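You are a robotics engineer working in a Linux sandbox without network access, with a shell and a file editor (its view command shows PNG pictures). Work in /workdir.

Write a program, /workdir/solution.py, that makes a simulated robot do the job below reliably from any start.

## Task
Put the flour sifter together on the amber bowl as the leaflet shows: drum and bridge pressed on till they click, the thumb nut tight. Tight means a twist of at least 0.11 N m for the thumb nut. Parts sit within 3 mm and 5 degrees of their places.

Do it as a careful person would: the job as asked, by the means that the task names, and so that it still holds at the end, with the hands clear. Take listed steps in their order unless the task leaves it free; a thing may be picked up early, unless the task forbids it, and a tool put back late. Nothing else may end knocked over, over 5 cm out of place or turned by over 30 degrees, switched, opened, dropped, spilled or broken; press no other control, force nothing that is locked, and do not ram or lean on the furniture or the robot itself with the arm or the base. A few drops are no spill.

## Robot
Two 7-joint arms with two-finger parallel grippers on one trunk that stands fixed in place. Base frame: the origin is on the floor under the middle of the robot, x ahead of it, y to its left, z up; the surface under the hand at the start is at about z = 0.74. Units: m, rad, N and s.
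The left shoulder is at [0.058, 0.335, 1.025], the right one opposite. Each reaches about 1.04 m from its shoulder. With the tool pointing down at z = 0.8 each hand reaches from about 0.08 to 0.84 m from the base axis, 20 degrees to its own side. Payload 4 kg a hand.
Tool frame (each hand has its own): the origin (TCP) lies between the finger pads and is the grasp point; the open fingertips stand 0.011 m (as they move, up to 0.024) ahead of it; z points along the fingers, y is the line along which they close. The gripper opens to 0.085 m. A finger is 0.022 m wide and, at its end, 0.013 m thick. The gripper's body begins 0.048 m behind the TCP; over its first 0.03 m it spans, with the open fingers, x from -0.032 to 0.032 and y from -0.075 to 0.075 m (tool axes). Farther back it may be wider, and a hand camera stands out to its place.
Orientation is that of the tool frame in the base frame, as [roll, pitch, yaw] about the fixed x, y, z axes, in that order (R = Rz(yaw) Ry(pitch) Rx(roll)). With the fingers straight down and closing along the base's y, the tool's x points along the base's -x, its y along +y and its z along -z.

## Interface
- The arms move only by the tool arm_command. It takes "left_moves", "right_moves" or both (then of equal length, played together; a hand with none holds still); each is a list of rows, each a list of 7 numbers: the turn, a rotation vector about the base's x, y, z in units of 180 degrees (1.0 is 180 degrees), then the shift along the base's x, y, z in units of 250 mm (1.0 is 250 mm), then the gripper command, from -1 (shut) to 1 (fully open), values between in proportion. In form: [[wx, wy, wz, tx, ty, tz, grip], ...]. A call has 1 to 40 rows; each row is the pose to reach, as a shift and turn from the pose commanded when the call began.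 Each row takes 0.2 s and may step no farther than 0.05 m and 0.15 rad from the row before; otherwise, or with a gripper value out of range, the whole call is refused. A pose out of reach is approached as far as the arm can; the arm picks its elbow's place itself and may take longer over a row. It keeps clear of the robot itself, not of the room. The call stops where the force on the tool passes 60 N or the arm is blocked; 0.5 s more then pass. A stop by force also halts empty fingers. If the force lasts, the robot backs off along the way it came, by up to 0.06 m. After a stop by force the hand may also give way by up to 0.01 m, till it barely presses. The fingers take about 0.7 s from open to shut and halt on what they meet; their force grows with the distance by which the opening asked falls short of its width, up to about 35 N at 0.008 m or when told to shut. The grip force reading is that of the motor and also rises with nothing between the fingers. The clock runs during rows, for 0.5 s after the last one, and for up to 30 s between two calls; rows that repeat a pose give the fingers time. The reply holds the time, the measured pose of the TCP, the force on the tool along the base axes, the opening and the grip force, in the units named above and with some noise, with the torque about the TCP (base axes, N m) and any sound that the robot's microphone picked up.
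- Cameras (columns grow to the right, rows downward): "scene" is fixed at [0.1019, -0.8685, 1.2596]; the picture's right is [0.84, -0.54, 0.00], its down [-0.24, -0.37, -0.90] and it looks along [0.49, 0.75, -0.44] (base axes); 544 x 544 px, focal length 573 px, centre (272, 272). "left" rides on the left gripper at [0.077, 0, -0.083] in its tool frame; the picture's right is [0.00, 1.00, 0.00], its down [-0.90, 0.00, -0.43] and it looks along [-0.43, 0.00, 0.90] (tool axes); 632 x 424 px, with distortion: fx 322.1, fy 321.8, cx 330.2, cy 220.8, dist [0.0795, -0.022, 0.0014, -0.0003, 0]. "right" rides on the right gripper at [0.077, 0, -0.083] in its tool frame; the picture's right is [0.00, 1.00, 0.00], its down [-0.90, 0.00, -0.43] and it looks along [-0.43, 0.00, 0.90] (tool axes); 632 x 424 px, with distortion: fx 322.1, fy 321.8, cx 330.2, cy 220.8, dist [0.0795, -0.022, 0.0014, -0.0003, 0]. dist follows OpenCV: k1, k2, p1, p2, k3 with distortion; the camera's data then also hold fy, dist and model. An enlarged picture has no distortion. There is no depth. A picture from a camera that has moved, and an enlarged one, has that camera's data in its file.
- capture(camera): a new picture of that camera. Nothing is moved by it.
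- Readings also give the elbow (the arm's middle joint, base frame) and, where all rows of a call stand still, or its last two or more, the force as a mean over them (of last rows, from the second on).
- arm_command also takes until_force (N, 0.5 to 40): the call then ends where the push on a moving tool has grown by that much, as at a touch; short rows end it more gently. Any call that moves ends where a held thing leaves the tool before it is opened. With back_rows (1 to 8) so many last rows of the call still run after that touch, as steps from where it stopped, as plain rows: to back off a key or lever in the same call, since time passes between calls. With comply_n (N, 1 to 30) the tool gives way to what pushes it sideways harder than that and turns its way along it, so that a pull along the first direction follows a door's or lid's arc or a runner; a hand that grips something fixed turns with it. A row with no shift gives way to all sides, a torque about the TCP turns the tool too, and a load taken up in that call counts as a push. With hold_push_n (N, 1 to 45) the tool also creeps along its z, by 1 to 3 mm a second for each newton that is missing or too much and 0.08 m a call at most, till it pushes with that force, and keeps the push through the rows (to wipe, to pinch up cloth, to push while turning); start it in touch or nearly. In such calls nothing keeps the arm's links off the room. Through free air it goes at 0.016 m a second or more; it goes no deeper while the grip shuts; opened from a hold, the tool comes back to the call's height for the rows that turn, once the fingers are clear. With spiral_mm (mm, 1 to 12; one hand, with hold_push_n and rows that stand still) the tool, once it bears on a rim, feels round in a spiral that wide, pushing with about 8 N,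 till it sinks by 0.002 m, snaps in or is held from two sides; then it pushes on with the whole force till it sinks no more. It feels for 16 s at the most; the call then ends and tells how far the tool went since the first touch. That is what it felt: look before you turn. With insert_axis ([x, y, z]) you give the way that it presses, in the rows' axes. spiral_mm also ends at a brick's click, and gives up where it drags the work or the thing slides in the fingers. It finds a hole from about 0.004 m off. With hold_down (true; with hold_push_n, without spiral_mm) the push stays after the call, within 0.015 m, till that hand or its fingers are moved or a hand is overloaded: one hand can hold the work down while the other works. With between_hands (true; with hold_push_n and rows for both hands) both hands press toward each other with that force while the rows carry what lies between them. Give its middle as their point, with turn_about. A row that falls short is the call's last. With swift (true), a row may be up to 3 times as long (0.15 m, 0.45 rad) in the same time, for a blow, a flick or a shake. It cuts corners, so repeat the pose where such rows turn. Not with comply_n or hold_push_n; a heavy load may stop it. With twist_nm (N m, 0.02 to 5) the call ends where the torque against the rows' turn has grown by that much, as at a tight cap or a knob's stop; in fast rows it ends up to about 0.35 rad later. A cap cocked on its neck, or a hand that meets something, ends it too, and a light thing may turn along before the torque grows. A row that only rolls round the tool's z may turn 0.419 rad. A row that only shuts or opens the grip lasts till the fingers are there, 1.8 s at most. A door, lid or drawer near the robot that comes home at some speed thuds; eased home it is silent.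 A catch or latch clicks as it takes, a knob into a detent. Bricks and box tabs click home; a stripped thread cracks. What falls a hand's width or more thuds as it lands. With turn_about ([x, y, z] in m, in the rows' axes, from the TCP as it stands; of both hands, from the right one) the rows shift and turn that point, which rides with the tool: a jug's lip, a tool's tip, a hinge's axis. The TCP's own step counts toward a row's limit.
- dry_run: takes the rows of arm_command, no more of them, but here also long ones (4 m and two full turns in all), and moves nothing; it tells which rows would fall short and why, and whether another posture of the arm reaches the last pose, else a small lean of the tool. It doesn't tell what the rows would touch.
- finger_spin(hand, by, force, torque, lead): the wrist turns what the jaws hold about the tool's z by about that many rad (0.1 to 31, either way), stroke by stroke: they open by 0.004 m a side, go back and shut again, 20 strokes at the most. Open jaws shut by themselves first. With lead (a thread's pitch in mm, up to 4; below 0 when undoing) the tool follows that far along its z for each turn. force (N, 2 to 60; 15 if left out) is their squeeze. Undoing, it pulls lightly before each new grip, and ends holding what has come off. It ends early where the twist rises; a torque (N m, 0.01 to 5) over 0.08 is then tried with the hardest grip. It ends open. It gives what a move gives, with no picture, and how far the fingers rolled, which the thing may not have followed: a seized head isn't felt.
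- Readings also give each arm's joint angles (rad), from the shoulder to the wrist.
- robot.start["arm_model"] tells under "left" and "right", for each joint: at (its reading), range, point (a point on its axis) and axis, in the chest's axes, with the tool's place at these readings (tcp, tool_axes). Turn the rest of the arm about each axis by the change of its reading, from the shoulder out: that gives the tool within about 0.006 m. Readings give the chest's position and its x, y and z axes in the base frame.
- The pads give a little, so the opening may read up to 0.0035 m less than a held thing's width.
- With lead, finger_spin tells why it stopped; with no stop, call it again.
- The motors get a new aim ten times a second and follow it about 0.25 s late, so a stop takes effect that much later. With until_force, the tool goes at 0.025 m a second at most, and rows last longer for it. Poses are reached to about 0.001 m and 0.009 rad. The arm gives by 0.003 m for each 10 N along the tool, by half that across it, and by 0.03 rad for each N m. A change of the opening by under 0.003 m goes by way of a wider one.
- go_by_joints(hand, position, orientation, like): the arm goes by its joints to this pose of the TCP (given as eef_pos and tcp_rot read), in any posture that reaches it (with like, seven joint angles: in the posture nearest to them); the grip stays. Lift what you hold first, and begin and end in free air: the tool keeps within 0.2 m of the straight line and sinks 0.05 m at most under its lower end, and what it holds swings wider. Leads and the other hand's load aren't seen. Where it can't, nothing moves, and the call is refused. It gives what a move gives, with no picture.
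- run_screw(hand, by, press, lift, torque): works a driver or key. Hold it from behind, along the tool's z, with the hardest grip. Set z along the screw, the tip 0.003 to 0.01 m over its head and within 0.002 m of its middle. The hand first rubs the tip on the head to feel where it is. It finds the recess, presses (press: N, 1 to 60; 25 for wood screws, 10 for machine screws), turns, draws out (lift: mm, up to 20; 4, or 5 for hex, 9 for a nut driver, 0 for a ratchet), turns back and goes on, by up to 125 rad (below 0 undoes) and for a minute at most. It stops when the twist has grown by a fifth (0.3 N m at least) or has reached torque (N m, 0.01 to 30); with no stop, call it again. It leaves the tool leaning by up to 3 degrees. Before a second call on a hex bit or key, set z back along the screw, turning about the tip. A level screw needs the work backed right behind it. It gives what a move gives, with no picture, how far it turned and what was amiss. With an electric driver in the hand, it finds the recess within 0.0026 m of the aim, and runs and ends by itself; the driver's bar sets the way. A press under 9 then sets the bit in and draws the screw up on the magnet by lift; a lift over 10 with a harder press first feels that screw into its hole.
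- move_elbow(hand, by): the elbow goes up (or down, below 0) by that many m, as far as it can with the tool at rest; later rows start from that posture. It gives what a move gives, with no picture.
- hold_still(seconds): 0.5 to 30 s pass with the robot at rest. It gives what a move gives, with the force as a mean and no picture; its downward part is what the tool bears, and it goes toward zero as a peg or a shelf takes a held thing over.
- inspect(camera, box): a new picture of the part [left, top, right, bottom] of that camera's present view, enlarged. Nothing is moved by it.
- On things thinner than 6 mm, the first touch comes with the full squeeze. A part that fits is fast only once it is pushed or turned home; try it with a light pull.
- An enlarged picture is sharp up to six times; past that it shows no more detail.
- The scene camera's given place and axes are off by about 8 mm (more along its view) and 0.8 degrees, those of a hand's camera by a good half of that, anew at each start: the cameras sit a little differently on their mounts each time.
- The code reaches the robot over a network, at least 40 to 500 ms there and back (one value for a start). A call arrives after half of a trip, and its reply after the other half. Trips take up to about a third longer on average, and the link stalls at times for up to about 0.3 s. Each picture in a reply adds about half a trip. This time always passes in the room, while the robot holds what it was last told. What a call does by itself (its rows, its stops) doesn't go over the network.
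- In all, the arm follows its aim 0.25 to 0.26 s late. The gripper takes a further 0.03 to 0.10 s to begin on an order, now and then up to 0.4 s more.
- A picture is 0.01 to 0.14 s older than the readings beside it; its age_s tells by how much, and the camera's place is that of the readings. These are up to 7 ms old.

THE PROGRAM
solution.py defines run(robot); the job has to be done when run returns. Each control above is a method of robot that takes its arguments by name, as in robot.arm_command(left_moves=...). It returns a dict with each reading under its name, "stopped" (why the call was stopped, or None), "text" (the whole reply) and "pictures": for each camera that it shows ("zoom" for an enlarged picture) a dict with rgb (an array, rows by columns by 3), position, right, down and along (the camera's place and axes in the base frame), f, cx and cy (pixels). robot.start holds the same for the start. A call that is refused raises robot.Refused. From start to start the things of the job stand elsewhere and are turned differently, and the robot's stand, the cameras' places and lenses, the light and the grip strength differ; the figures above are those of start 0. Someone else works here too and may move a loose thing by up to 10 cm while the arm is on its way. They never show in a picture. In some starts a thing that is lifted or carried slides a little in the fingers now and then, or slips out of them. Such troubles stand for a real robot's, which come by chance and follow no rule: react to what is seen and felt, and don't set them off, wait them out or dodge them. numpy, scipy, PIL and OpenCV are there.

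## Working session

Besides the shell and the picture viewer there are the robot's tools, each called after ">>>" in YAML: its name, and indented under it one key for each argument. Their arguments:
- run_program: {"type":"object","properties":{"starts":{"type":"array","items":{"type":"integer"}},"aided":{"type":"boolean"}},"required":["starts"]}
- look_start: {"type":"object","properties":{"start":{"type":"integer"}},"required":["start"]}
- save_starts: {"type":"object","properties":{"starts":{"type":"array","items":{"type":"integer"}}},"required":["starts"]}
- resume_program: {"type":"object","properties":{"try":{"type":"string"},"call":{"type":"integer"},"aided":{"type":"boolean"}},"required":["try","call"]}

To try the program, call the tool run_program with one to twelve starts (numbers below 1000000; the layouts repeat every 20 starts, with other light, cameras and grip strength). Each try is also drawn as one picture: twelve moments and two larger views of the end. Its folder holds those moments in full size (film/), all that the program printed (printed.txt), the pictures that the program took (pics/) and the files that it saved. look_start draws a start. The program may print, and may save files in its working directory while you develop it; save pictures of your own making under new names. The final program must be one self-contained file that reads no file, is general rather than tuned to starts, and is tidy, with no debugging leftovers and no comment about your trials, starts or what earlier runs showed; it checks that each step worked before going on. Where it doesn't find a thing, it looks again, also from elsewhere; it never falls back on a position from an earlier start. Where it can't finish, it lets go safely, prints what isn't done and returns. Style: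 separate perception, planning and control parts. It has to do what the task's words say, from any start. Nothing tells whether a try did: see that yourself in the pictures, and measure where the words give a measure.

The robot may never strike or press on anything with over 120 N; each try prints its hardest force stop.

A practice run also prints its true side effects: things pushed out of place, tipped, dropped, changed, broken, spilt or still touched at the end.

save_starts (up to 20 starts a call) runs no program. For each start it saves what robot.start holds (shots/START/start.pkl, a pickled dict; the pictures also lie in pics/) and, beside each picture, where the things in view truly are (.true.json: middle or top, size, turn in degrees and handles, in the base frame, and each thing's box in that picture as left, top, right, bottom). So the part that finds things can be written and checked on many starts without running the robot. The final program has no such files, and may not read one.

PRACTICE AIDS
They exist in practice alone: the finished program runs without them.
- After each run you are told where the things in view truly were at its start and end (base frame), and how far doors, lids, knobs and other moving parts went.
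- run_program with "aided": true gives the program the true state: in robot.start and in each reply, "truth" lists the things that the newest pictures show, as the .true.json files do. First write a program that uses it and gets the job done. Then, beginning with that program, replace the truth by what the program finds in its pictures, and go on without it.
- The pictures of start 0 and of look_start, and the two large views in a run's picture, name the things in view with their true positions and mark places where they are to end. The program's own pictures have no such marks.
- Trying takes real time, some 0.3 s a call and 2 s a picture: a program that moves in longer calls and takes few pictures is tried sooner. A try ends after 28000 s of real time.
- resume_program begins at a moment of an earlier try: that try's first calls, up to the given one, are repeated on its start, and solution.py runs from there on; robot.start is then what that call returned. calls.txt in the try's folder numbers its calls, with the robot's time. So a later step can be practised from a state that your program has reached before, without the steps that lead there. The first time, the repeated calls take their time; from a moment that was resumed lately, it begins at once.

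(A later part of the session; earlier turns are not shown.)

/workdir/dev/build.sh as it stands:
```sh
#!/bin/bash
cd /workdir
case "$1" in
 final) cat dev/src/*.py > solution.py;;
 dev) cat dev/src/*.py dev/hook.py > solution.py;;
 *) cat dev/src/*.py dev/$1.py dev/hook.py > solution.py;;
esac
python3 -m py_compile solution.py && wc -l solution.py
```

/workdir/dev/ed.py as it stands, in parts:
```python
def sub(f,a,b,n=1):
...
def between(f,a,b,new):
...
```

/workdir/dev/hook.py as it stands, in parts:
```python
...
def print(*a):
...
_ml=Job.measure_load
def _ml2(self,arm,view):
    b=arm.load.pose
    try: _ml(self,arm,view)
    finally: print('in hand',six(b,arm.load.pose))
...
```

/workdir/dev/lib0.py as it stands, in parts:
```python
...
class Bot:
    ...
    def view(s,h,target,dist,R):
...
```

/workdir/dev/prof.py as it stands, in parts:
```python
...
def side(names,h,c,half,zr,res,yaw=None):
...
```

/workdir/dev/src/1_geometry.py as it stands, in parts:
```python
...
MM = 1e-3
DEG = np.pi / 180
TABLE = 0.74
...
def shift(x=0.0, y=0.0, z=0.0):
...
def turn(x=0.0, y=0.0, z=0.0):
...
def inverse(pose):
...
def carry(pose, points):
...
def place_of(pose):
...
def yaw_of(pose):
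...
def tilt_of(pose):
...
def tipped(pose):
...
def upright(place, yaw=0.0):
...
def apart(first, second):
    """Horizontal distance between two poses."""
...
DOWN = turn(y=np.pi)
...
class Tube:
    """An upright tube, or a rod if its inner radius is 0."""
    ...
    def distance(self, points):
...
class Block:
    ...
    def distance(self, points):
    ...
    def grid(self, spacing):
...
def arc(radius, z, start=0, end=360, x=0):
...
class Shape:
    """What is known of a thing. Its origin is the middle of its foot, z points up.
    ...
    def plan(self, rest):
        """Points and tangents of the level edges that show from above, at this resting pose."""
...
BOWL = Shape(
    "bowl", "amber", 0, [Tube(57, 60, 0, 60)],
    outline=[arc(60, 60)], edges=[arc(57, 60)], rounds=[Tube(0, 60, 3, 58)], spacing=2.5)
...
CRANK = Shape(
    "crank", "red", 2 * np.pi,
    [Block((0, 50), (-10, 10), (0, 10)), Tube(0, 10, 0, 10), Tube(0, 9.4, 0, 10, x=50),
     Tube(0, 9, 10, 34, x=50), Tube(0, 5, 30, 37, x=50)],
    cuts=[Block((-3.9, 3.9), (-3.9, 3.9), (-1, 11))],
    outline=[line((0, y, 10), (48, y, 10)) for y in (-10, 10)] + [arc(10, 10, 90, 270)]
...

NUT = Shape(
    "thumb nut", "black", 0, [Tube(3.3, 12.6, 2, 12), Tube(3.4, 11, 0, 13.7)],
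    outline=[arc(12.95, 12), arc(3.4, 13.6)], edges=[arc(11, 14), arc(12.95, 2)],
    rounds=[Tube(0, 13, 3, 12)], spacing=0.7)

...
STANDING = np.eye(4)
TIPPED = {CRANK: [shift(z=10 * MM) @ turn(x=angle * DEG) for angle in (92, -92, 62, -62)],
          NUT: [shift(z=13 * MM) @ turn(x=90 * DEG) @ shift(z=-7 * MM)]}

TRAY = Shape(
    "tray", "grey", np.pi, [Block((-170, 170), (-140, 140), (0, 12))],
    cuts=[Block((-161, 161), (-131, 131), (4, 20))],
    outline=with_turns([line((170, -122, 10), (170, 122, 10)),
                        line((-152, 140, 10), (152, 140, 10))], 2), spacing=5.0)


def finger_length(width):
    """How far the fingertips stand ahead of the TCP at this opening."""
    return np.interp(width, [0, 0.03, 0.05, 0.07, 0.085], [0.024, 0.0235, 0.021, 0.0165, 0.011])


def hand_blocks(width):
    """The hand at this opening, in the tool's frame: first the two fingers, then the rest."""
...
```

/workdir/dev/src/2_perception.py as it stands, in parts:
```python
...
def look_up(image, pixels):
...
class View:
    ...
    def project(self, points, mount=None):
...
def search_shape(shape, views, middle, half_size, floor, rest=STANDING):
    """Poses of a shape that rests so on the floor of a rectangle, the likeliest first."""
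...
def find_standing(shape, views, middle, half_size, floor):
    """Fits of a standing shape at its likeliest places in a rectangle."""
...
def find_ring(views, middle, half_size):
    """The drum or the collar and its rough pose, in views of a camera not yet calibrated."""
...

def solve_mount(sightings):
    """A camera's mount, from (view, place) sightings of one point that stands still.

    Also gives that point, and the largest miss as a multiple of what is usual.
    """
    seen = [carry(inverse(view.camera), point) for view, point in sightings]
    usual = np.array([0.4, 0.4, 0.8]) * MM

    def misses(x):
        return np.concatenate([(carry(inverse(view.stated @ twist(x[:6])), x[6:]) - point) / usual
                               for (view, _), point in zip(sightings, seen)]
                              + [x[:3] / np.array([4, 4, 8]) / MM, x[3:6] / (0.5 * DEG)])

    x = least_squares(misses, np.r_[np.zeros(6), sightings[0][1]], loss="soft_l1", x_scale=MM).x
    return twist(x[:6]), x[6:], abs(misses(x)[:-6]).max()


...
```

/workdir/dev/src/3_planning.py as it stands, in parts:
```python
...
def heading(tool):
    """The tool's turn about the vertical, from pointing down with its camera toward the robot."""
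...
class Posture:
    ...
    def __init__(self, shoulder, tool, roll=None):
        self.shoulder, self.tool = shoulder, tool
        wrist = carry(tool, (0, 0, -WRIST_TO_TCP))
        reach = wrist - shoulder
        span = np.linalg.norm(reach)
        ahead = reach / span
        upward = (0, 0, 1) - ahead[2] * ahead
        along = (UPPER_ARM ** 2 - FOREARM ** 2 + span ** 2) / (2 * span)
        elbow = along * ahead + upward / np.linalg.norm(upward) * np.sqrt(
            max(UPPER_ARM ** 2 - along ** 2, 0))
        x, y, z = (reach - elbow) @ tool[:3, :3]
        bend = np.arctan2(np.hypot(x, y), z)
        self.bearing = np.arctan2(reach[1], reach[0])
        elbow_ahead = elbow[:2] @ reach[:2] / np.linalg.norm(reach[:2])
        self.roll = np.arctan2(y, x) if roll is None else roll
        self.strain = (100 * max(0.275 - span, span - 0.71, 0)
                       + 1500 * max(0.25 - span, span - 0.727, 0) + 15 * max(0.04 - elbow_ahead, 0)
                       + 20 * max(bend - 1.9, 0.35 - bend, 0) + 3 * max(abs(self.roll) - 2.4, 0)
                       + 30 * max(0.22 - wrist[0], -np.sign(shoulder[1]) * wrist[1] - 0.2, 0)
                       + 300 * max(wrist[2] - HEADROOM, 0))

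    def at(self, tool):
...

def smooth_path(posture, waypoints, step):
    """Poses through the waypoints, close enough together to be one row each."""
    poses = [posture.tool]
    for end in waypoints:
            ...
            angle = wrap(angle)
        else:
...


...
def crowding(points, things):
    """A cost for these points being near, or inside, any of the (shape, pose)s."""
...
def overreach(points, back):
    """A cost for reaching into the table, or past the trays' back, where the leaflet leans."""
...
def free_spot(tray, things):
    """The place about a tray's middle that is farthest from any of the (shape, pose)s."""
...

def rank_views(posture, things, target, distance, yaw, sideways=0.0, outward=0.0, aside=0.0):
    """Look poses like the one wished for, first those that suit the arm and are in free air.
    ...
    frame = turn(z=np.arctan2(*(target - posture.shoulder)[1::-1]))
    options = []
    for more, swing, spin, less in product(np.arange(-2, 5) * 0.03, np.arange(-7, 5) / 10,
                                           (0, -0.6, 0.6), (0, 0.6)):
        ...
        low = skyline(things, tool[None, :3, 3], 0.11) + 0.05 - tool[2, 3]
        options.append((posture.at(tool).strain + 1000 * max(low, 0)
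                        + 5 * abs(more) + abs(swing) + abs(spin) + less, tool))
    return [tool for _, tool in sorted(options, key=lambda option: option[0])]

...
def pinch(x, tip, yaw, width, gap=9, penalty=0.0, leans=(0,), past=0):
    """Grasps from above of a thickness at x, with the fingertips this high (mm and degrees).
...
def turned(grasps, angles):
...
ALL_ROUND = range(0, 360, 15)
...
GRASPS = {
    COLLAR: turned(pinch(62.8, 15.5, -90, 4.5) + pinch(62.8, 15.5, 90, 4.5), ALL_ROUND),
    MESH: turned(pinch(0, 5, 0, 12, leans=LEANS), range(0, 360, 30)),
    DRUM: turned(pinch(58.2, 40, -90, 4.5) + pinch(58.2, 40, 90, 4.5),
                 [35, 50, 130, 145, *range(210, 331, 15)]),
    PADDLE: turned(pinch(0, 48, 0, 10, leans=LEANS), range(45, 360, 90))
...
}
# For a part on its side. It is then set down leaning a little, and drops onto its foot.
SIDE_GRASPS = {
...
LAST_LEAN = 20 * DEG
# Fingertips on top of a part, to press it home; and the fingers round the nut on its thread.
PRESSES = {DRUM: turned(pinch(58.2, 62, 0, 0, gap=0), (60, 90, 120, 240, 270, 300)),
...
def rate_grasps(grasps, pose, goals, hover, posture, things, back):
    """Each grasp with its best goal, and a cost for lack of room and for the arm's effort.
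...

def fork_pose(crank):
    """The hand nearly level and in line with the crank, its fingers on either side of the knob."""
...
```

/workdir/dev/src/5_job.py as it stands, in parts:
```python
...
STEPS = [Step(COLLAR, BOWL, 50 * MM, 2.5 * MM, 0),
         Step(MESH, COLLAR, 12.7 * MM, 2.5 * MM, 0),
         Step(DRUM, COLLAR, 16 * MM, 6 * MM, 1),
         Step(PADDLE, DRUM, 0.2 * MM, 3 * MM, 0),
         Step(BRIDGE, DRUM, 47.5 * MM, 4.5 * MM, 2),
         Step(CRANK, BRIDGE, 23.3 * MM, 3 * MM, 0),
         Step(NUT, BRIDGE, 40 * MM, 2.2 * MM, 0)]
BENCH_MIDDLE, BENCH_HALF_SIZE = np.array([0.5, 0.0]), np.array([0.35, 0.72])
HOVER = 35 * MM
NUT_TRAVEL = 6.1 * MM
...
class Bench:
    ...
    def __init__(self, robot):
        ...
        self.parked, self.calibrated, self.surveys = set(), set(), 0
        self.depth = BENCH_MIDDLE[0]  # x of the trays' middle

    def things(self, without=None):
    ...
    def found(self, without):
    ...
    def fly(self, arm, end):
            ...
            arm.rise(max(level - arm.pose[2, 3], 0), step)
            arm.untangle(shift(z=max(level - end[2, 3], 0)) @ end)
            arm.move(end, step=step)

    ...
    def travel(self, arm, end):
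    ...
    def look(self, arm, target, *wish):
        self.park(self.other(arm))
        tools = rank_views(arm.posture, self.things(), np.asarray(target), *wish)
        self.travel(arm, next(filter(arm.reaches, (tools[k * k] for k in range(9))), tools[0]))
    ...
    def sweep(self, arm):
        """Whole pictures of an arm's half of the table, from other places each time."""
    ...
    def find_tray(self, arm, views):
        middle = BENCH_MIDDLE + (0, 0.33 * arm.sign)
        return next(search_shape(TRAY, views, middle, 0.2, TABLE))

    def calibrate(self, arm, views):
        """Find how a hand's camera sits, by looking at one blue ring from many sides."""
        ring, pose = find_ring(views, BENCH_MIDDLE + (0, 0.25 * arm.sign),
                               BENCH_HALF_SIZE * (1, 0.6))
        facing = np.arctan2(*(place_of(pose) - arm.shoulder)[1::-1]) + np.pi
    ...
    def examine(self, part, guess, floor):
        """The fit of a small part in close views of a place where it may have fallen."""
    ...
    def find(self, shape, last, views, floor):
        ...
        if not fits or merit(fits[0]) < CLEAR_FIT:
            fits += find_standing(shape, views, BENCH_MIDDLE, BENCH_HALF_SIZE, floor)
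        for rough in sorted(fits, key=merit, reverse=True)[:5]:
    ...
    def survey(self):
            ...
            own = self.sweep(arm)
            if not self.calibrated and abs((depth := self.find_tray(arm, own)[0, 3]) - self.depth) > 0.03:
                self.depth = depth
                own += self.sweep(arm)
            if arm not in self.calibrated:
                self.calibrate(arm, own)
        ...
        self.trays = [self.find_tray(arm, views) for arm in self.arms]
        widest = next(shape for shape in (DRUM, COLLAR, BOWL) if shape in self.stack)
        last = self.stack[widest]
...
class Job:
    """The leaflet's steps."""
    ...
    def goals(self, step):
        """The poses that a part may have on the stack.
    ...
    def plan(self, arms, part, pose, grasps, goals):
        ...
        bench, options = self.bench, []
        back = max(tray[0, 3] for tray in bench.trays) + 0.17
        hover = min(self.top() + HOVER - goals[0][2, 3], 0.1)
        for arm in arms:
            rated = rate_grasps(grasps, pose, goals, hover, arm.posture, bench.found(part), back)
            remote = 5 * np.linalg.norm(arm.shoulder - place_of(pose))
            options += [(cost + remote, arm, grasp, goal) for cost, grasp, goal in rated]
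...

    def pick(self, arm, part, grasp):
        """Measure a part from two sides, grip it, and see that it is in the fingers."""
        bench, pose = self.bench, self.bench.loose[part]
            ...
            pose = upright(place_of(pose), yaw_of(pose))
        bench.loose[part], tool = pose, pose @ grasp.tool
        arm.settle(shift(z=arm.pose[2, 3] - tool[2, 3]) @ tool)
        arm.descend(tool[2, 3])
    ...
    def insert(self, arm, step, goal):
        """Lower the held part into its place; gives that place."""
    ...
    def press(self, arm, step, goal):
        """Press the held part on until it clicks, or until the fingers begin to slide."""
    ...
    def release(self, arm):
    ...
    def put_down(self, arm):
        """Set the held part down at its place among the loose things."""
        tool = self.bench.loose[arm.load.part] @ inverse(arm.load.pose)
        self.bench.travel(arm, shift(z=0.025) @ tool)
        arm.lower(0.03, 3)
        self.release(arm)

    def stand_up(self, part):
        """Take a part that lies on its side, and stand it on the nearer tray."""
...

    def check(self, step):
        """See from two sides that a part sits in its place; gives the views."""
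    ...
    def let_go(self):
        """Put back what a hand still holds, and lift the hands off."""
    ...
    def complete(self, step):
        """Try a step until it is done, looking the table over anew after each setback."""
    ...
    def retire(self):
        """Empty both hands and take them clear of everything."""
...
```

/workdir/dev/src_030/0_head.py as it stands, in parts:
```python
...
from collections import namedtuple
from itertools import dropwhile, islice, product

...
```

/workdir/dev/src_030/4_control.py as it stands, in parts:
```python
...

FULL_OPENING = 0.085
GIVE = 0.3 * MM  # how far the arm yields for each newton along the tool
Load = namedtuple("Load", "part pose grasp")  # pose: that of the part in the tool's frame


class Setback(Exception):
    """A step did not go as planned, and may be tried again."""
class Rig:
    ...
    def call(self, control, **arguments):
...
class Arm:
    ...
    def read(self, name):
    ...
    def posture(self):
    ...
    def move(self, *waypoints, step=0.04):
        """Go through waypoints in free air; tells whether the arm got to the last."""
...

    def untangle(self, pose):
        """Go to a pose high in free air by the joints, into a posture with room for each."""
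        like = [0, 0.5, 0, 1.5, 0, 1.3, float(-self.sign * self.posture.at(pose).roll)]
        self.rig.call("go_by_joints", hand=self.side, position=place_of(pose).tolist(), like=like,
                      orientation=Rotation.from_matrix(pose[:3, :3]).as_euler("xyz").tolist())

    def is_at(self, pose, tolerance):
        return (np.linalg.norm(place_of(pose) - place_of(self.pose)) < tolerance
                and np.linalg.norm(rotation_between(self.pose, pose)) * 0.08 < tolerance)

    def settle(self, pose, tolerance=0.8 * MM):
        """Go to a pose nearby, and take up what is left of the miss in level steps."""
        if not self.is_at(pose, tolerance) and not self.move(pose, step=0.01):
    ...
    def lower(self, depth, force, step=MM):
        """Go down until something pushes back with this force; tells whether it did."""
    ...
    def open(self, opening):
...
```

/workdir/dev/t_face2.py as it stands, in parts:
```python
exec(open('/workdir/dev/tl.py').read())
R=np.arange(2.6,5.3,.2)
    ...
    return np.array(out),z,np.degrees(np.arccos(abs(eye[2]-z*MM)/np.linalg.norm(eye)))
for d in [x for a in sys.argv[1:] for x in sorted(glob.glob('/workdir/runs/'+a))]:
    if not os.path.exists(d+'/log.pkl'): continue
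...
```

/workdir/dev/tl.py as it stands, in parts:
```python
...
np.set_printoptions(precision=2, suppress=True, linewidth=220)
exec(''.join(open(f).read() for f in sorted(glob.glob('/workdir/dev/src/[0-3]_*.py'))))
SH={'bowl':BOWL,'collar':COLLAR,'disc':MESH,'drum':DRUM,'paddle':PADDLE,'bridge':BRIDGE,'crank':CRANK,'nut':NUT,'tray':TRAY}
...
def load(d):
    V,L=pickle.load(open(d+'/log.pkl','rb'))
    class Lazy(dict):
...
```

```bash
cd /workdir/dev; python3 - <<'E'
exec(open('ed.py').read())
P='src/2_perception.py'; L='src/3_planning.py'; J='src/5_job.py'; G='src/1_geometry.py'; C='src/4_control.py'
sub(G,"edges=[arc(11, 14), arc(12.95, 2)],\n    rounds=[Tube(0, 13, 3, 12)], spacing=0.7)",
 "edges=[arc(11, 14), arc(12.95, 2), arc(COUNTERSINK, 0)],\n    rounds=[Tube(0, 13, 3, 12)], spacing=0.7)")
sub(G,"NUT = Shape(","COUNTERSINK = 4.35  # radius of the bore's mouth in the nut's foot\nNUT = Shape(")
sub(G,"outline=[arc(12.95, 12), arc(3.4, 13.6)], edges","outline=[arc(12.95, 12), arc(3.4, 13.6)],\n    edges")
sub(G,"""@ shift(z=-7 * MM)]}
""","""@ shift(z=-7 * MM)]}
END_OVER_END = shift(z=14 * MM) @ turn(x=np.pi)  # the nut upside down
""")
sub(P,"def solve_mount(",'''def wrong_way_round(nut, view):
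    """Whether the nut's top is where this pose has its foot, which shows by the countersink."""
    sees_top = carry(inverse(nut), place_of(view.camera))[2] > NUT.middle[2]

    def edge_strength(radius):
        pixels = view.project(carry(nut, arc(radius, 13.8 * sees_top) * MM))[None]
        return np.median(np.linalg.norm([look_up(s, pixels)[0] for s in view.slopes], axis=(0, 2)))

    return sees_top == (edge_strength(COUNTERSINK) > 2.5 * edge_strength(COUNTERSINK + 1.5))


def solve_mount(''')

sub(L,'''        x, y, z = (reach - elbow) @ tool[:3, :3]
        bend = np.arctan2(np.hypot(x, y), z)
''','''        forearm = (reach - elbow) / np.linalg.norm(reach - elbow)
        x, y, z = forearm @ tool[:3, :3]
        bend = np.arctan2(np.hypot(x, y), z)
        droop = (z * forearm[2] - tool[2, 2]) / np.hypot(*forearm[:2])
''')
sub(L,"0.35 - bend, 0)","0.35 - droop, 0)")
sub(L,'''def smooth_path(''','''def plumb(tool):
    """The tool's pose without its lean."""
    return upright(place_of(tool), heading(tool)) @ DOWN


def smooth_path(''')
sub(L,"def rank_views(posture, things, target,","def rank_views(posture, things, back, target,")
sub(L,'''        options.append((posture.at(tool).strain + 1000 * max(low, 0)
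''','''        options.append((posture.at(tool).strain + 1000 * max(low, 0)
                        + 10 * overreach(carry(tool, corners), back)
''')
sub(L,'''    options = []
    for more, swing''','''    corners = np.vstack([block.grid(1.0) for block in hand_blocks(FULL_OPENING)])
    options = []
    for more, swing''')
sub(C,"FULL_OPENING = 0.085\n","")
sub(G,"def finger_length(","FULL_OPENING = 0.085\n\n\ndef finger_length(")
sub(G,"spacing=5.0)\n\n\nFULL_OPENING","spacing=5.0)\n\nFULL_OPENING")
between(L,"# For a part on its side.","# Fingertips on top",'''# For a part on its side, and for the nut upside down.
SIDE_GRASPS = {
    CRANK: [grasp for yaw in (-90, 90)
            for grasp in pinch(50, 13, yaw, 18, leans=(-75, 75), past=4)],
    NUT: turned(pinch(0, 0, 90, 26, gap=7, leans=(-75, 75), past=6), (0, 180))}
UPSIDE_DOWN_GRASPS = [grasp._replace(tool=END_OVER_END @ grasp.tool) for grasp in turned(
    pinch(0, 3, 90, 26, gap=6, leans=(-22, 22), past=-3), (0, 180))]
''')
sub(L,"def fork_pose(",'''def quarter_turn(part, pose):
    """How to turn a fallen part toward upright: grasps, its pose when let go, and then at rest.

    It is let go while it still leans a little, as the hand must keep clear of the table.
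    """
    if tilt_of(pose) > 135 * DEG:
        rest = TIPPED[part][0]
        return UPSIDE_DOWN_GRASPS, shift(z=MM) @ turn(x=12 * DEG) @ rest, rest
    return SIDE_GRASPS[part], shift(z=4 * MM) @ turn(x=np.copysign(20 * DEG, pose[2, 1])), STANDING


def fork_pose(''')

between(C,"    def untangle(","    def is_at(",'''    def untangle(self, pose):
        """Go by the joints to a pose high in free air, with room for each; tells whether it did."""
        like = [0, 0.5, 0, 1.5, 0, 1.3, float(-self.sign * self.posture.at(pose).roll)]
        angles = Rotation.from_matrix(pose[:3, :3]).as_euler("xyz")
        for _ in range(3):
            with suppress(Setback):
                self.rig.call("go_by_joints", hand=self.side, position=place_of(pose).tolist(),
                              orientation=angles.tolist(), like=like)
                return True
        return False

''')
sub('src/0_head.py',"from itertools","from contextlib import suppress\nfrom itertools")

sub(J,'''            arm.untangle(shift(z=max(level - end[2, 3], 0)) @ end)
''','''            if not arm.untangle(shift(z=max(level - end[2, 3], 0)) @ end):
                raise Setback(f"the {arm.side} arm finds no way")
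''')
sub(J,"BENCH_MIDDLE, BENCH_HALF_SIZE = np.array([0.5, 0.0]), np.array([0.35, 0.72])\n","BENCH_HALF_SIZE = 0.23, 0.72\n")
sub(J,"        self.depth = BENCH_MIDDLE[0]  # x of the trays' middle\n","""        self.depth = 0.5  # x of the trays' middle

    @property
    def back(self):
        return self.depth + TRAY.points[:, 0].max()
""")
sub(J,"rank_views(arm.posture, self.things(), np","rank_views(arm.posture, self.things(), self.back, np")
sub(J,'''        middle = BENCH_MIDDLE + (0, 0.33 * arm.sign)
        return next(search_shape(TRAY, views, middle, 0.2, TABLE))''','''        return next(search_shape(TRAY, views, (0.5, 0.33 * arm.sign), 0.2, TABLE))''')
sub(J,'''find_ring(views, BENCH_MIDDLE + (0, 0.25 * arm.sign),
                               BENCH_HALF_SIZE * (1, 0.6))''','''find_ring(views, (self.depth, 0.25 * arm.sign), (0.26, 0.43))''')
sub(J,"find_standing(shape, views, BENCH_MIDDLE, BENCH_HALF_SIZE, floor)","find_standing(shape, views, (self.depth, 0), BENCH_HALF_SIZE, floor)")
sub(J,'''            if not self.calibrated and abs((depth := self.find_tray(arm, own)[0, 3]) - self.depth) > 0.03:
                self.depth = depth
                own += self.sweep(arm)
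''','''            if not self.calibrated:
                guess, self.depth = self.depth, self.find_tray(arm, own)[0, 3]
                if abs(self.depth - guess) > 0.03:
                    own += self.sweep(arm)
''')
sub(J,'''        widest = next(''','''        self.depth = np.mean([tray[0, 3] for tray in self.trays])
        widest = next(''')
sub(J,'''        back = max(tray[0, 3] for tray in bench.trays) + 0.17
''','')
sub(J,"arm.posture, bench.found(part), back)","arm.posture, bench.found(part),\n                                bench.back)")
sub(J,'''    def pick(self, arm, part, grasp):
        """Measure a part from two sides, grip it, and see that it is in the fingers."""''','''    def approach(self, arm, part, grasp):
        """Come over a part, measuring it from two sides; tells whether the grasp still suits it."""''')
sub(J,'''        bench.loose[part], tool = pose, pose @ grasp.tool
''','''        mistaken = part is NUT and wrong_way_round(pose, second)
        bench.loose[part] = pose @ END_OVER_END if mistaken else pose
        return not mistaken

    def grip(self, arm, part, grasp):
        """Grip the part under the hand, lift it a little, and see that it is in the fingers."""
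        pose = self.bench.loose[part]
        tool = pose @ grasp.tool
''')
between(J,"    def stand_up(","    def check(",'''    def turn_up(self, part):
        """Turn a fallen part a quarter turn toward upright, and leave it on the nearer tray."""
        bench, pose = self.bench, self.bench.loose[part]
        spot = free_spot(min(bench.trays, key=lambda tray: apart(tray, pose)), bench.found(part))
        grasps, leaning, rest = quarter_turn(part, pose)
        arm, grasp, goal = self.plan(bench.arms, part, pose, grasps,
                                     [upright(spot, yaw * DEG) @ leaning for yaw in ALL_ROUND])
        if self.approach(arm, part, grasp):
            self.grip(arm, part, grasp)
            bench.travel(arm, plumb(shift(z=0.08) @ goal @ grasp.tool))
            bench.loose[part] = goal
            self.put_down(arm)
            bench.loose[part] = goal @ inverse(leaning) @ rest
            arm.move(plumb(arm.pose))

    def fetch(self, step):
        """Get a part into the fingers, upright; gives the arm and the part's goal."""
        bench, part = self.bench, step.part
        if bench.loose[part] is None:
            raise Setback(f"the {part.name} is not to be seen")
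        for _ in range(6):
            if tipped(bench.loose[part]):
                self.turn_up(part)
                continue
            arm, grasp, goal = self.plan(bench.arms, part, bench.loose[part], GRASPS[part],
                                         self.goals(step))
            if self.approach(arm, part, grasp):
                self.grip(arm, part, grasp)
                return arm, goal
        raise Setback(f"the {part.name} cannot be stood up")

    def place(self, step):
        """Fetch a part and set it in its place."""
        arm, goal = self.fetch(step)
        goal = self.insert(arm, step, goal)
        if step.latch:
            self.press(arm, step, goal)
        self.bench.loose[step.part] = goal
        self.release(arm)

''')
sub(J,'''        self.bench.travel(arm, shift(z=0.025) @ tool)
        arm.lower(0.03, 3)
''','''        with suppress(Setback):
            self.bench.travel(arm, shift(z=0.025) @ tool)
        if arm.holding:
            arm.lower(arm.pose[2, 3] - tool[2, 3] + 0.01, 3)
''')
sub('hook.py',"def _ml2(","def _wwr(n,v,f=wrong_way_round):\n    r=f(n,v); print('face wrong' if r else 'face right',round(tilt_of(n)/DEG),[t['tilt'] for k,t in _truth.items() if 'nut' in k]); return r\nwrong_way_round=_wwr\ndef _ml2(")
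E
cat > t_face3.py <<'E'
exec(open('/workdir/dev/tl.py').read().replace("exec(''.join(open(f).read()","exec(''.join(open(f).read().replace('return sees_top == (edge_s','return sees_top, edge_strength(COUNTERSINK)/edge_strength(COUNTERSINK+1.5), (edge_s')"))
for d in [x for a in sys.argv[1:] for x in sorted(glob.glob('/workdir/runs/'+a))]:
    if not os.path.exists(d+'/log.pkl'): continue
    V,L=load(d)
    for i,l in enumerate(L):
        if l['shape']=='thumb nut' and len(l['views'])==2 and l['spread'][0]==1.5:
            v=V[l['views'][1]]; t=[t for n,t in v.truth.items() if 'nut' in n][0]; r=wrong_way_round(l['fit'][0],v)
            print(f"{d[-3:]}:t{t['tilt']}:{int(r[0])}:{r[1]:.1f}",end='  ')
E
python3 t_face3.py '034*' '033*' '031*' '030*' '029*' '028*'
```

```text
504:t0:1:1.2  504:t90:1:5.7  504:t90:1:1.1  504:t0:1:1.1  505:t0:1:1.2  505:t90:1:3.5  505:t90:1:3.3  505:t180:1:12.1  506:t0:1:1.2  506:t90:0:34.2  506:t90:1:1.2  506:t0:1:0.9  507:t0:1:1.3  507:t90:0:11.9  500:t0:1:1.1  502:t0:1:1.2  502:t0:1:1.6  502:t0:1:1.0  402:t0:1:1.3  403:t0:1:1.2  404:t0:1:1.1  406:t0:1:1.2  407:t0:1:1.2  411:t0:1:1.3  413:t0:1:1.0  414:t0:1:1.3  418:t0:1:1.3  308:t0:1:1.0  315:t0:1:1.2  316:t0:1:1.0  317:t0:1:1.8  318:t0:1:0.9  319:t0:1:1.3  320:t0:1:1.1  321:t0:1:1.2  322:t0:1:1.1  323:t0:1:1.3  324:t0:1:1.3  325:t0:1:1.5  305:t0:1:1.4  306:t0:1:1.1  307:t0:1:1.1  308:t0:1:1.1  309:t0:1:1.4  310:t0:1:1.4  311:t0:1:1.1  313:t0:1:1.4  314:t0:1:1.4  300:t0:1:1.1  301:t0:1:1.2  302:t0:1:1.2  303:t0:1:1.2  304:t0:1:1.0  312:t0:1:1.0  
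```

```bash
cd /workdir/dev; cat > e14.py <<'E'

def carry_to(job, part, grasps, goals):
    b = job.bench
    arm, grasp, goal = job.plan(b.arms, part, b.loose[part], grasps, goals)
    job.approach(arm, part, grasp); job.grip(arm, part, grasp)
    b.travel(arm, plumb(shift(z=0.08) @ goal @ grasp.tool))
    b.loose[part] = goal
    job.put_down(arm); arm.move(plumb(arm.pose))
    return arm, goal
def lay(job, part, side, rng, flip):
    b = job.bench; pose = b.loose[part]
    spot = free_spot(min(b.trays, key=lambda t: apart(t, pose)), b.found(part))
    G = [g for yaw in (-90, 90) for g in pinch(50, 14, yaw, 18, leans=(-22, 22))] if part is CRANK else turned(pinch(0, 3, 90, 26, gap=6, leans=(-22, 22), past=-3), (0, 180))
    R = (shift(z=.011) @ turn(x=side * 78 * DEG) @ shift(z=-.007 * (part is NUT) - .003 * (part is CRANK)))
    G = [g for g in G if abs(tilt_of(R @ g.tool @ DOWN)) < 60 * DEG]
    goals = [upright(spot + (0, 0, .003), y * DEG) @ R for y in ALL_ROUND]
    if part is NUT:
        best = min(((min(o[0] for a in b.arms for o in rate_grasps(G, pose @ turn(z=y * DEG), goals[::3], .1, a.posture, b.found(part), 2)), y) for y in range(0, 360, 45)))
        pose = b.loose[part] = pose @ turn(z=best[1] * DEG)
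    arm, goal = carry_to(job, part, G, goals)
    if tell(job, arm, part, 'LAID')['tilt'] < 30: return
    if flip:
        b.loose[part] = goal @ inverse(R) @ shift(z=-.003) @ TIPPED[NUT][0] @ END_OVER_END if side > 0 else None
        p = b.loose[part]; b.loose[part] = upright(place_of(p), yaw_of(p) + np.pi) @ turn(x=90 * DEG)
        job.turn_up(part); tell(job, arm, part, 'FLIPPED'); return
    pose = b.loose[part] = b.examine(part, goal, TABLE + .002).pose
    for _ in range(200):
        p = np.array([b.depth + rng.uniform(-.15, .15), np.sign(pose[1, 3]) * rng.uniform(0.1, .38)])
        z = TABLE + .004 * any(TRAY.solids[0].distance(carry(inverse(tr), (*p, TABLE + .005))) < 0 for tr in b.trays)
        g = shift(*(p - pose[:2, 3]), z - TABLE - .004) @ pose
        g = upright(place_of(g), rng.uniform(0, 6.3)) @ shift(*-place_of(g)) @ g
        if crowding(carry(g, part.points) + (0, 0, .0045), [x for x in b.found(part)]) < 3 and apart(g, b.stack[BOWL]) > .16: break
    arm, goal = carry_to(job, part, SIDE_GRASPS[part], [g])
    tell(job, arm, part, 'MOVED')
def tell(job, arm, part, tag):
    job.rig.call('capture', camera='scene'); job.rig.call('capture', camera=arm.side)
    t = [t for n, t in _truth.items() if n.split()[-1] == part.name.split()[-1]][0]
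    print('Setback-info', tag, part.name, t['centre'], 'tilt', t['tilt'], 'yaw', t['yaw'], 'call', _state['n']); return t
def run(robot):
    global wrong_way_round
    job = Job(robot); b = job.bench
    for step in STEPS[:5]:
        if not job.complete(step): return
    rng = np.random.default_rng(int(b.stack[BOWL][0, 3] * 1e5))
    keep = wrong_way_round; wrong_way_round = lambda *a: False
    for part in (CRANK, NUT):
        try: lay(job, part, rng.choice([-1, 1]) if part is CRANK else 1, rng, part is NUT and rng.random() < .5)
        except Setback as e:
            print('Setback in lay', e); job.let_go()
    wrong_way_round = keep
    b.loose[CRANK] = b.loose[NUT] = None
    for step in STEPS[5:]:
        if not job.complete(step): print('Not done'); break
    job.retire()
E
./build.sh e14
```

```text
1839 solution.py
```

>>> run_program:
  starts: [508,509,510,511,512,513]
  aided: true

```text
start 508: the program ran to its end; ended at 1264 s after 524 calls; force stops 0; side effects: none; picture: runs/035_start508/film.png
truly, at the start (base frame, m): amber bowl middle [0.388, 0.148, 0.77], turned 76.0 degrees; sifter collar middle [0.38, 0.377, 0.757], turned -89.0 degrees; mesh disc middle [0.547, 0.405, 0.754], turned 6.0 degrees; sifter paddle middle [0.565, 0.029, 0.786], turned -172.0 degrees; sifter crank middle [0.526, -0.298, 0.762], turned 161.0 degrees; sifter drum middle [0.319, -0.193, 0.775], turned 82.0 degrees; sifter bridge middle [0.367, 0.537, 0.757], turned 86.0 degrees; thumb nut middle [0.386, -0.297, 0.751], turned -31.0 degrees; mesh tray middle [0.457, 0.418, 0.746], turned -89.0 degrees; drum tray middle [0.442, -0.201, 0.746], turned -90.0 degrees
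truly, at the end (base frame, m): amber bowl middle [0.389, 0.148, 0.77], turned 76.0 degrees; sifter collar middle [0.39, 0.148, 0.803], turned -89.0 degrees; mesh disc middle [0.39, 0.149, 0.813], turned 18.0 degrees; sifter paddle middle [0.39, 0.148, 0.853], turned -180.0 degrees; sifter crank middle [0.39, 0.121, 0.894], turned -90.0 degrees; sifter drum middle [0.39, 0.167, 0.837], turned -1.0 degrees; sifter bridge middle [0.39, 0.148, 0.865], turned -180.0 degrees; thumb nut middle [0.39, 0.147, 0.895], turned 22.0 degrees; mesh tray middle [0.457, 0.418, 0.746], turned -89.0 degrees; drum tray middle [0.442, -0.201, 0.746], turned -90.0 degrees
Setback: the left arm was stopped on its way: stopped in row 14 (left hand): the held thing left the tool; the commanded
Setback-info LAID crank [0.517, -0.133, 0.754] tilt 92 yaw -3.0 call 290
Setback-info MOVED crank [0.31, -0.169, 0.762] tilt 0 yaw 94.0 call 318
Setback-info LAID thumb nut [0.484, -0.251, 0.757] tilt 90 yaw 180.0 call 342
Setback-info MOVED thumb nut [0.531, -0.187, 0.757] tilt 90 yaw -59.0 call 368
Setback: the crank is not to be seen.

start 509: the program ran to its end; ended at 1133 s after 561 calls; force stops 0; side effects: none; picture: runs/035_start509/film.png
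truly, at the start (base frame, m): amber bowl middle [0.454, 0.103, 0.77], turned 140.0 degrees; sifter collar middle [0.296, 0.351, 0.757], turned 45.0 degrees; mesh disc middle [0.479, 0.45, 0.754], turned 11.0 degrees; sifter paddle middle [0.464, -0.18, 0.79], turned 89.0 degrees; sifter crank middle [0.483, -0.28, 0.762], turned 3.0 degrees; sifter drum middle [0.301, -0.242, 0.775], turned 17.0 degrees; sifter bridge middle [0.327, 0.508, 0.755], turned 11.0 degrees; thumb nut middle [0.307, 0.053, 0.747], turned 57.0 degrees; mesh tray middle [0.408, 0.433, 0.746], turned -90.0 degrees; drum tray middle [0.399, -0.204, 0.746], turned -87.0 degrees; sifter leaflet middle [0.693, 0.134, 0.873], turned -89.0 degrees
truly, at the end (base frame, m): amber bowl middle [0.454, 0.103, 0.77], turned 141.0 degrees; sifter collar middle [0.455, 0.103, 0.803], turned 47.0 degrees; mesh disc middle [0.456, 0.103, 0.813], turned 12.0 degrees; sifter paddle middle [0.455, 0.102, 0.853], turned 89.0 degrees; sifter crank middle [0.454, 0.076, 0.894], turned -91.0 degrees; sifter drum middle [0.455, 0.122, 0.837], turned 0.0 degrees; sifter bridge middle [0.455, 0.103, 0.865], turned 0.0 degrees; thumb nut middle [0.455, 0.102, 0.895], turned 75.0 degrees; mesh tray middle [0.408, 0.433, 0.746], turned -90.0 degrees; drum tray middle [0.399, -0.204, 0.746], turned -87.0 degrees
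Setback: the left arm was stopped on its way: stopped in row 8 (left hand): the held thing left the tool; the commanded 
Setback-info LAID crank [0.377, -0.234, 0.754] tilt 92 yaw -2.0 call 305
Setback-info MOVED crank [0.493, -0.193, 0.754] tilt 92 yaw -162.0 call 334
Setback-info LAID thumb nut [0.352, -0.253, 0.757] tilt 90 yaw -45.0 call 356
Setback in lay the left arm finds no way
Setback: the crank is not to be seen.

start 510: the program ran to its end; ended at 1161 s after 515 calls; force stops 0; side effects: none; picture: runs/035_start510/film.png
truly, at the start (base frame, m): amber bowl middle [0.36, 0.087, 0.77], turned 59.0 degrees; sifter collar middle [0.28, 0.438, 0.757], turned -88.0 degrees; mesh disc middle [0.479, 0.422, 0.754], turned 134.0 degrees; sifter paddle middle [0.457, -0.183, 0.79], turned 87.0 degrees; sifter crank middle [0.346, -0.367, 0.758], turned 167.0 degrees; sifter drum middle [0.33, -0.159, 0.775], turned 179.0 degrees; sifter bridge middle [0.483, 0.215, 0.751], turned 176.0 degrees; thumb nut middle [0.501, -0.377, 0.747], turned -18.0 degrees; drum tray middle [0.407, -0.187, 0.746], turned -91.0 degrees; mesh tray middle [0.389, 0.419, 0.746], turned -91.0 degrees; sifter leaflet middle [0.695, 0.092, 0.873], turned -91.0 degrees
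truly, at the end (base frame, m): amber bowl middle [0.36, 0.087, 0.77], turned 59.0 degrees; sifter collar middle [0.361, 0.087, 0.803], turned -88.0 degrees; mesh disc middle [0.362, 0.087, 0.813], turned 140.0 degrees; sifter paddle middle [0.361, 0.086, 0.853], turned 88.0 degrees; sifter crank middle [0.36, 0.059, 0.894], turned -92.0 degrees; sifter drum middle [0.361, 0.106, 0.837], turned 1.0 degrees; sifter bridge middle [0.361, 0.087, 0.865], turned -179.0 degrees; thumb nut middle [0.361, 0.085, 0.895], turned -20.0 degrees; mesh tray middle [0.389, 0.419, 0.746], turned -91.0 degrees
Setback-info LAID crank [0.325, -0.226, 0.754] tilt 92 yaw -163.0 call 247
Setback-info MOVED crank [0.391, -0.198, 0.754] tilt 92 yaw 149.0 call 275
Setback-info LAID thumb nut [0.457, -0.144, 0.757] tilt 90 yaw 30.0 call 296
Setback-info MOVED thumb nut [0.272, -0.382, 0.753] tilt 90 yaw -5.0 call 322
Setback: the crank is not to be seen.

start 511: the program ran to its end; ended at 903 s after 535 calls; force stops 0; side effects: none; picture: runs/035_start511/film.png
truly, at the start (base frame, m): amber bowl middle [0.576, -0.087, 0.77], turned 143.0 degrees; sifter collar middle [0.439, 0.273, 0.757], turned 74.0 degrees; mesh disc middle [0.636, 0.182, 0.754], turned 95.0 degrees; sifter paddle middle [0.642, -0.337, 0.79], turned -89.0 degrees; sifter crank middle [0.621, -0.524, 0.762], turned 178.0 degrees; sifter drum middle [0.48, -0.415, 0.775], turned 8.0 degrees; sifter bridge middle [0.627, 0.344, 0.755], turned -17.0 degrees; thumb nut middle [0.625, -0.439, 0.751], turned -86.0 degrees; mesh tray middle [0.544, 0.24, 0.746], turned -91.0 degrees; drum tray middle [0.542, -0.395, 0.746], turned -92.0 degrees; sifter leaflet middle [0.836, -0.065,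 0.873], turned -90.0 degrees
truly, at the end (base frame, m): amber bowl middle [0.577, -0.087, 0.77], turned 143.0 degrees; sifter collar middle [0.577, -0.087, 0.803], turned 74.0 degrees; mesh disc middle [0.577, -0.087, 0.813], turned 95.0 degrees; sifter paddle middle [0.577, -0.087, 0.853], turned -90.0 degrees; sifter crank middle [0.43, -0.162, 0.75], turned 90.0 degrees; sifter drum middle [0.577, -0.106, 0.837], turned -180.0 degrees; sifter bridge middle [0.577, -0.087, 0.865], turned 0.0 degrees; thumb nut middle [0.585, -0.448, 0.751], turned 75.0 degrees; drum tray middle [0.542, -0.395, 0.746], turned -92.0 degrees; mesh tray middle [0.544, 0.24, 0.746], turned -91.0 degrees
Setback-info LAID crank [0.467, -0.324, 0.754] tilt 92 yaw -178.0 call 242
Setback-info MOVED crank [0.43, -0.162, 0.75] tilt 92 yaw 90.0 call 271
Setback-info LAID thumb nut [0.583, -0.449, 0.757] tilt 90 yaw 1.0 call 291
Setback-info FLIPPED thumb nut [0.585, -0.448, 0.751] tilt 180 yaw 75.0 call 313
Setback: the crank is not to be seen.
Setback: the right hand met something on its way down.
Setback: the right hand met something on its way down.
Setback: the right hand met something on its way down.
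Setback: the right hand met something on its way down.
Setback: the right hand met something on its way down.
Not done

start 512: the program ran to its end; ended at 1086 s after 494 calls; force stops 0; side effects: none; picture: runs/035_start512/film.png
truly, at the start (base frame, m): amber bowl middle [0.365, -0.001, 0.77], turned 96.0 degrees; sifter collar middle [0.56, 0.028, 0.753], turned -91.0 degrees; mesh disc middle [0.399, 0.192, 0.754], turned 57.0 degrees; sifter paddle middle [0.35, -0.142, 0.786], turned -99.0 degrees; sifter crank middle [0.522, -0.105, 0.758], turned 104.0 degrees; sifter drum middle [0.347, -0.319, 0.775], turned 104.0 degrees; sifter bridge middle [0.6, 0.242, 0.756], turned -175.0 degrees; thumb nut middle [0.602, -0.552, 0.747], turned 180.0 degrees; mesh tray middle [0.46, 0.265, 0.746], turned -90.0 degrees; drum tray middle [0.46, -0.345, 0.746], turned -90.0 degrees; sifter leaflet middle [0.742, -0.04, 0.873], turned -90.0 degrees
truly, at the end (base frame, m): amber bowl middle [0.365, 0.0, 0.77], turned 96.0 degrees; sifter collar middle [0.364, 0.0, 0.803], turned -92.0 degrees; mesh disc middle [0.363, 0.0, 0.813], turned 57.0 degrees; sifter paddle middle [0.363, 0.0, 0.853], turned -97.0 degrees; sifter crank middle [0.366, 0.025, 0.896], turned 83.0 degrees; sifter drum middle [0.363, -0.019, 0.838], turned 178.0 degrees; sifter bridge middle [0.363, 0.0, 0.866], turned 178.0 degrees; thumb nut middle [0.363, 0.0, 0.895], turned 17.0 degrees; drum tray middle [0.46, -0.345, 0.746], turned -90.0 degrees; mesh tray middle [0.46, 0.265, 0.746], turned -90.0 degrees
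Setback-info LAID crank [0.537, -0.278, 0.754] tilt 92 yaw -1.0 call 245
Setback-info MOVED crank [0.59, -0.169, 0.75] tilt 92 yaw 3.0 call 274
Setback-info LAID thumb nut [0.41, -0.39, 0.757] tilt 90 yaw 150.0 call 295
Setback-info MOVED thumb nut [0.55, -0.372, 0.757] tilt 90 yaw -7.0 call 323
Setback: the crank is not to be seen.

start 513: the program ran to its end; ended at 1103 s after 604 calls; force stops 0; side effects: none; picture: runs/035_start513/film.png
truly, at the start (base frame, m): amber bowl middle [0.589, 0.014, 0.77], turned 98.0 degrees; sifter collar middle [0.413, 0.244, 0.757], turned -89.0 degrees; mesh disc middle [0.585, 0.229, 0.754], turned -15.0 degrees; sifter paddle middle [0.59, -0.365, 0.79], turned 29.0 degrees; sifter crank middle [0.4, -0.103, 0.758], turned -139.0 degrees; sifter drum middle [0.433, -0.242, 0.775], turned 174.0 degrees; sifter bridge middle [0.519, 0.494, 0.751], turned -13.0 degrees; thumb nut middle [0.632, -0.501, 0.747], turned 158.0 degrees; drum tray middle [0.51, -0.295, 0.746], turned -90.0 degrees; mesh tray middle [0.491, 0.285, 0.746], turned -89.0 degrees; sifter leaflet middle [0.792, 0.01, 0.873], turned -90.0 degrees
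truly, at the end (base frame, m): amber bowl middle [0.589, 0.014, 0.77], turned 98.0 degrees; sifter collar middle [0.59, 0.013, 0.803], turned -90.0 degrees; mesh disc middle [0.589, 0.013, 0.813], turned -18.0 degrees; sifter paddle middle [0.589, 0.013, 0.853], turned 0.0 degrees; sifter crank middle [0.407, -0.276, 0.754], turned -82.0 degrees; sifter drum middle [0.59, -0.006, 0.837], turned -179.0 degrees; sifter bridge middle [0.59, 0.013, 0.865], turned 1.0 degrees; thumb nut middle [0.56, -0.345, 0.751], turned -163.0 degrees; mesh tray middle [0.491, 0.285, 0.746], turned -89.0 degrees; drum tray middle [0.51, -0.295, 0.746], turned -90.0 degrees
Setback: the mesh disc is not where it was.
Setback-info LAID crank [0.485, -0.368, 0.754] tilt 92 yaw 2.0 call 272
Setback-info MOVED crank [0.405, -0.276, 0.754] tilt 92 yaw -83.0 call 299
Setback-info LAID thumb nut [0.561, -0.347, 0.757] tilt 90 yaw -180.0 call 319
Setback-info FLIPPED thumb nut [0.56, -0.345, 0.751] tilt 180 yaw -163.0 call 340
Setback: the crank is not to be seen.
Setback: the left arm finds no way.
Setback: the left arm finds no way.
Setback: the left arm finds no way.
Setback: the left arm finds no way.
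Setback: the left arm finds no way.
Not done
```

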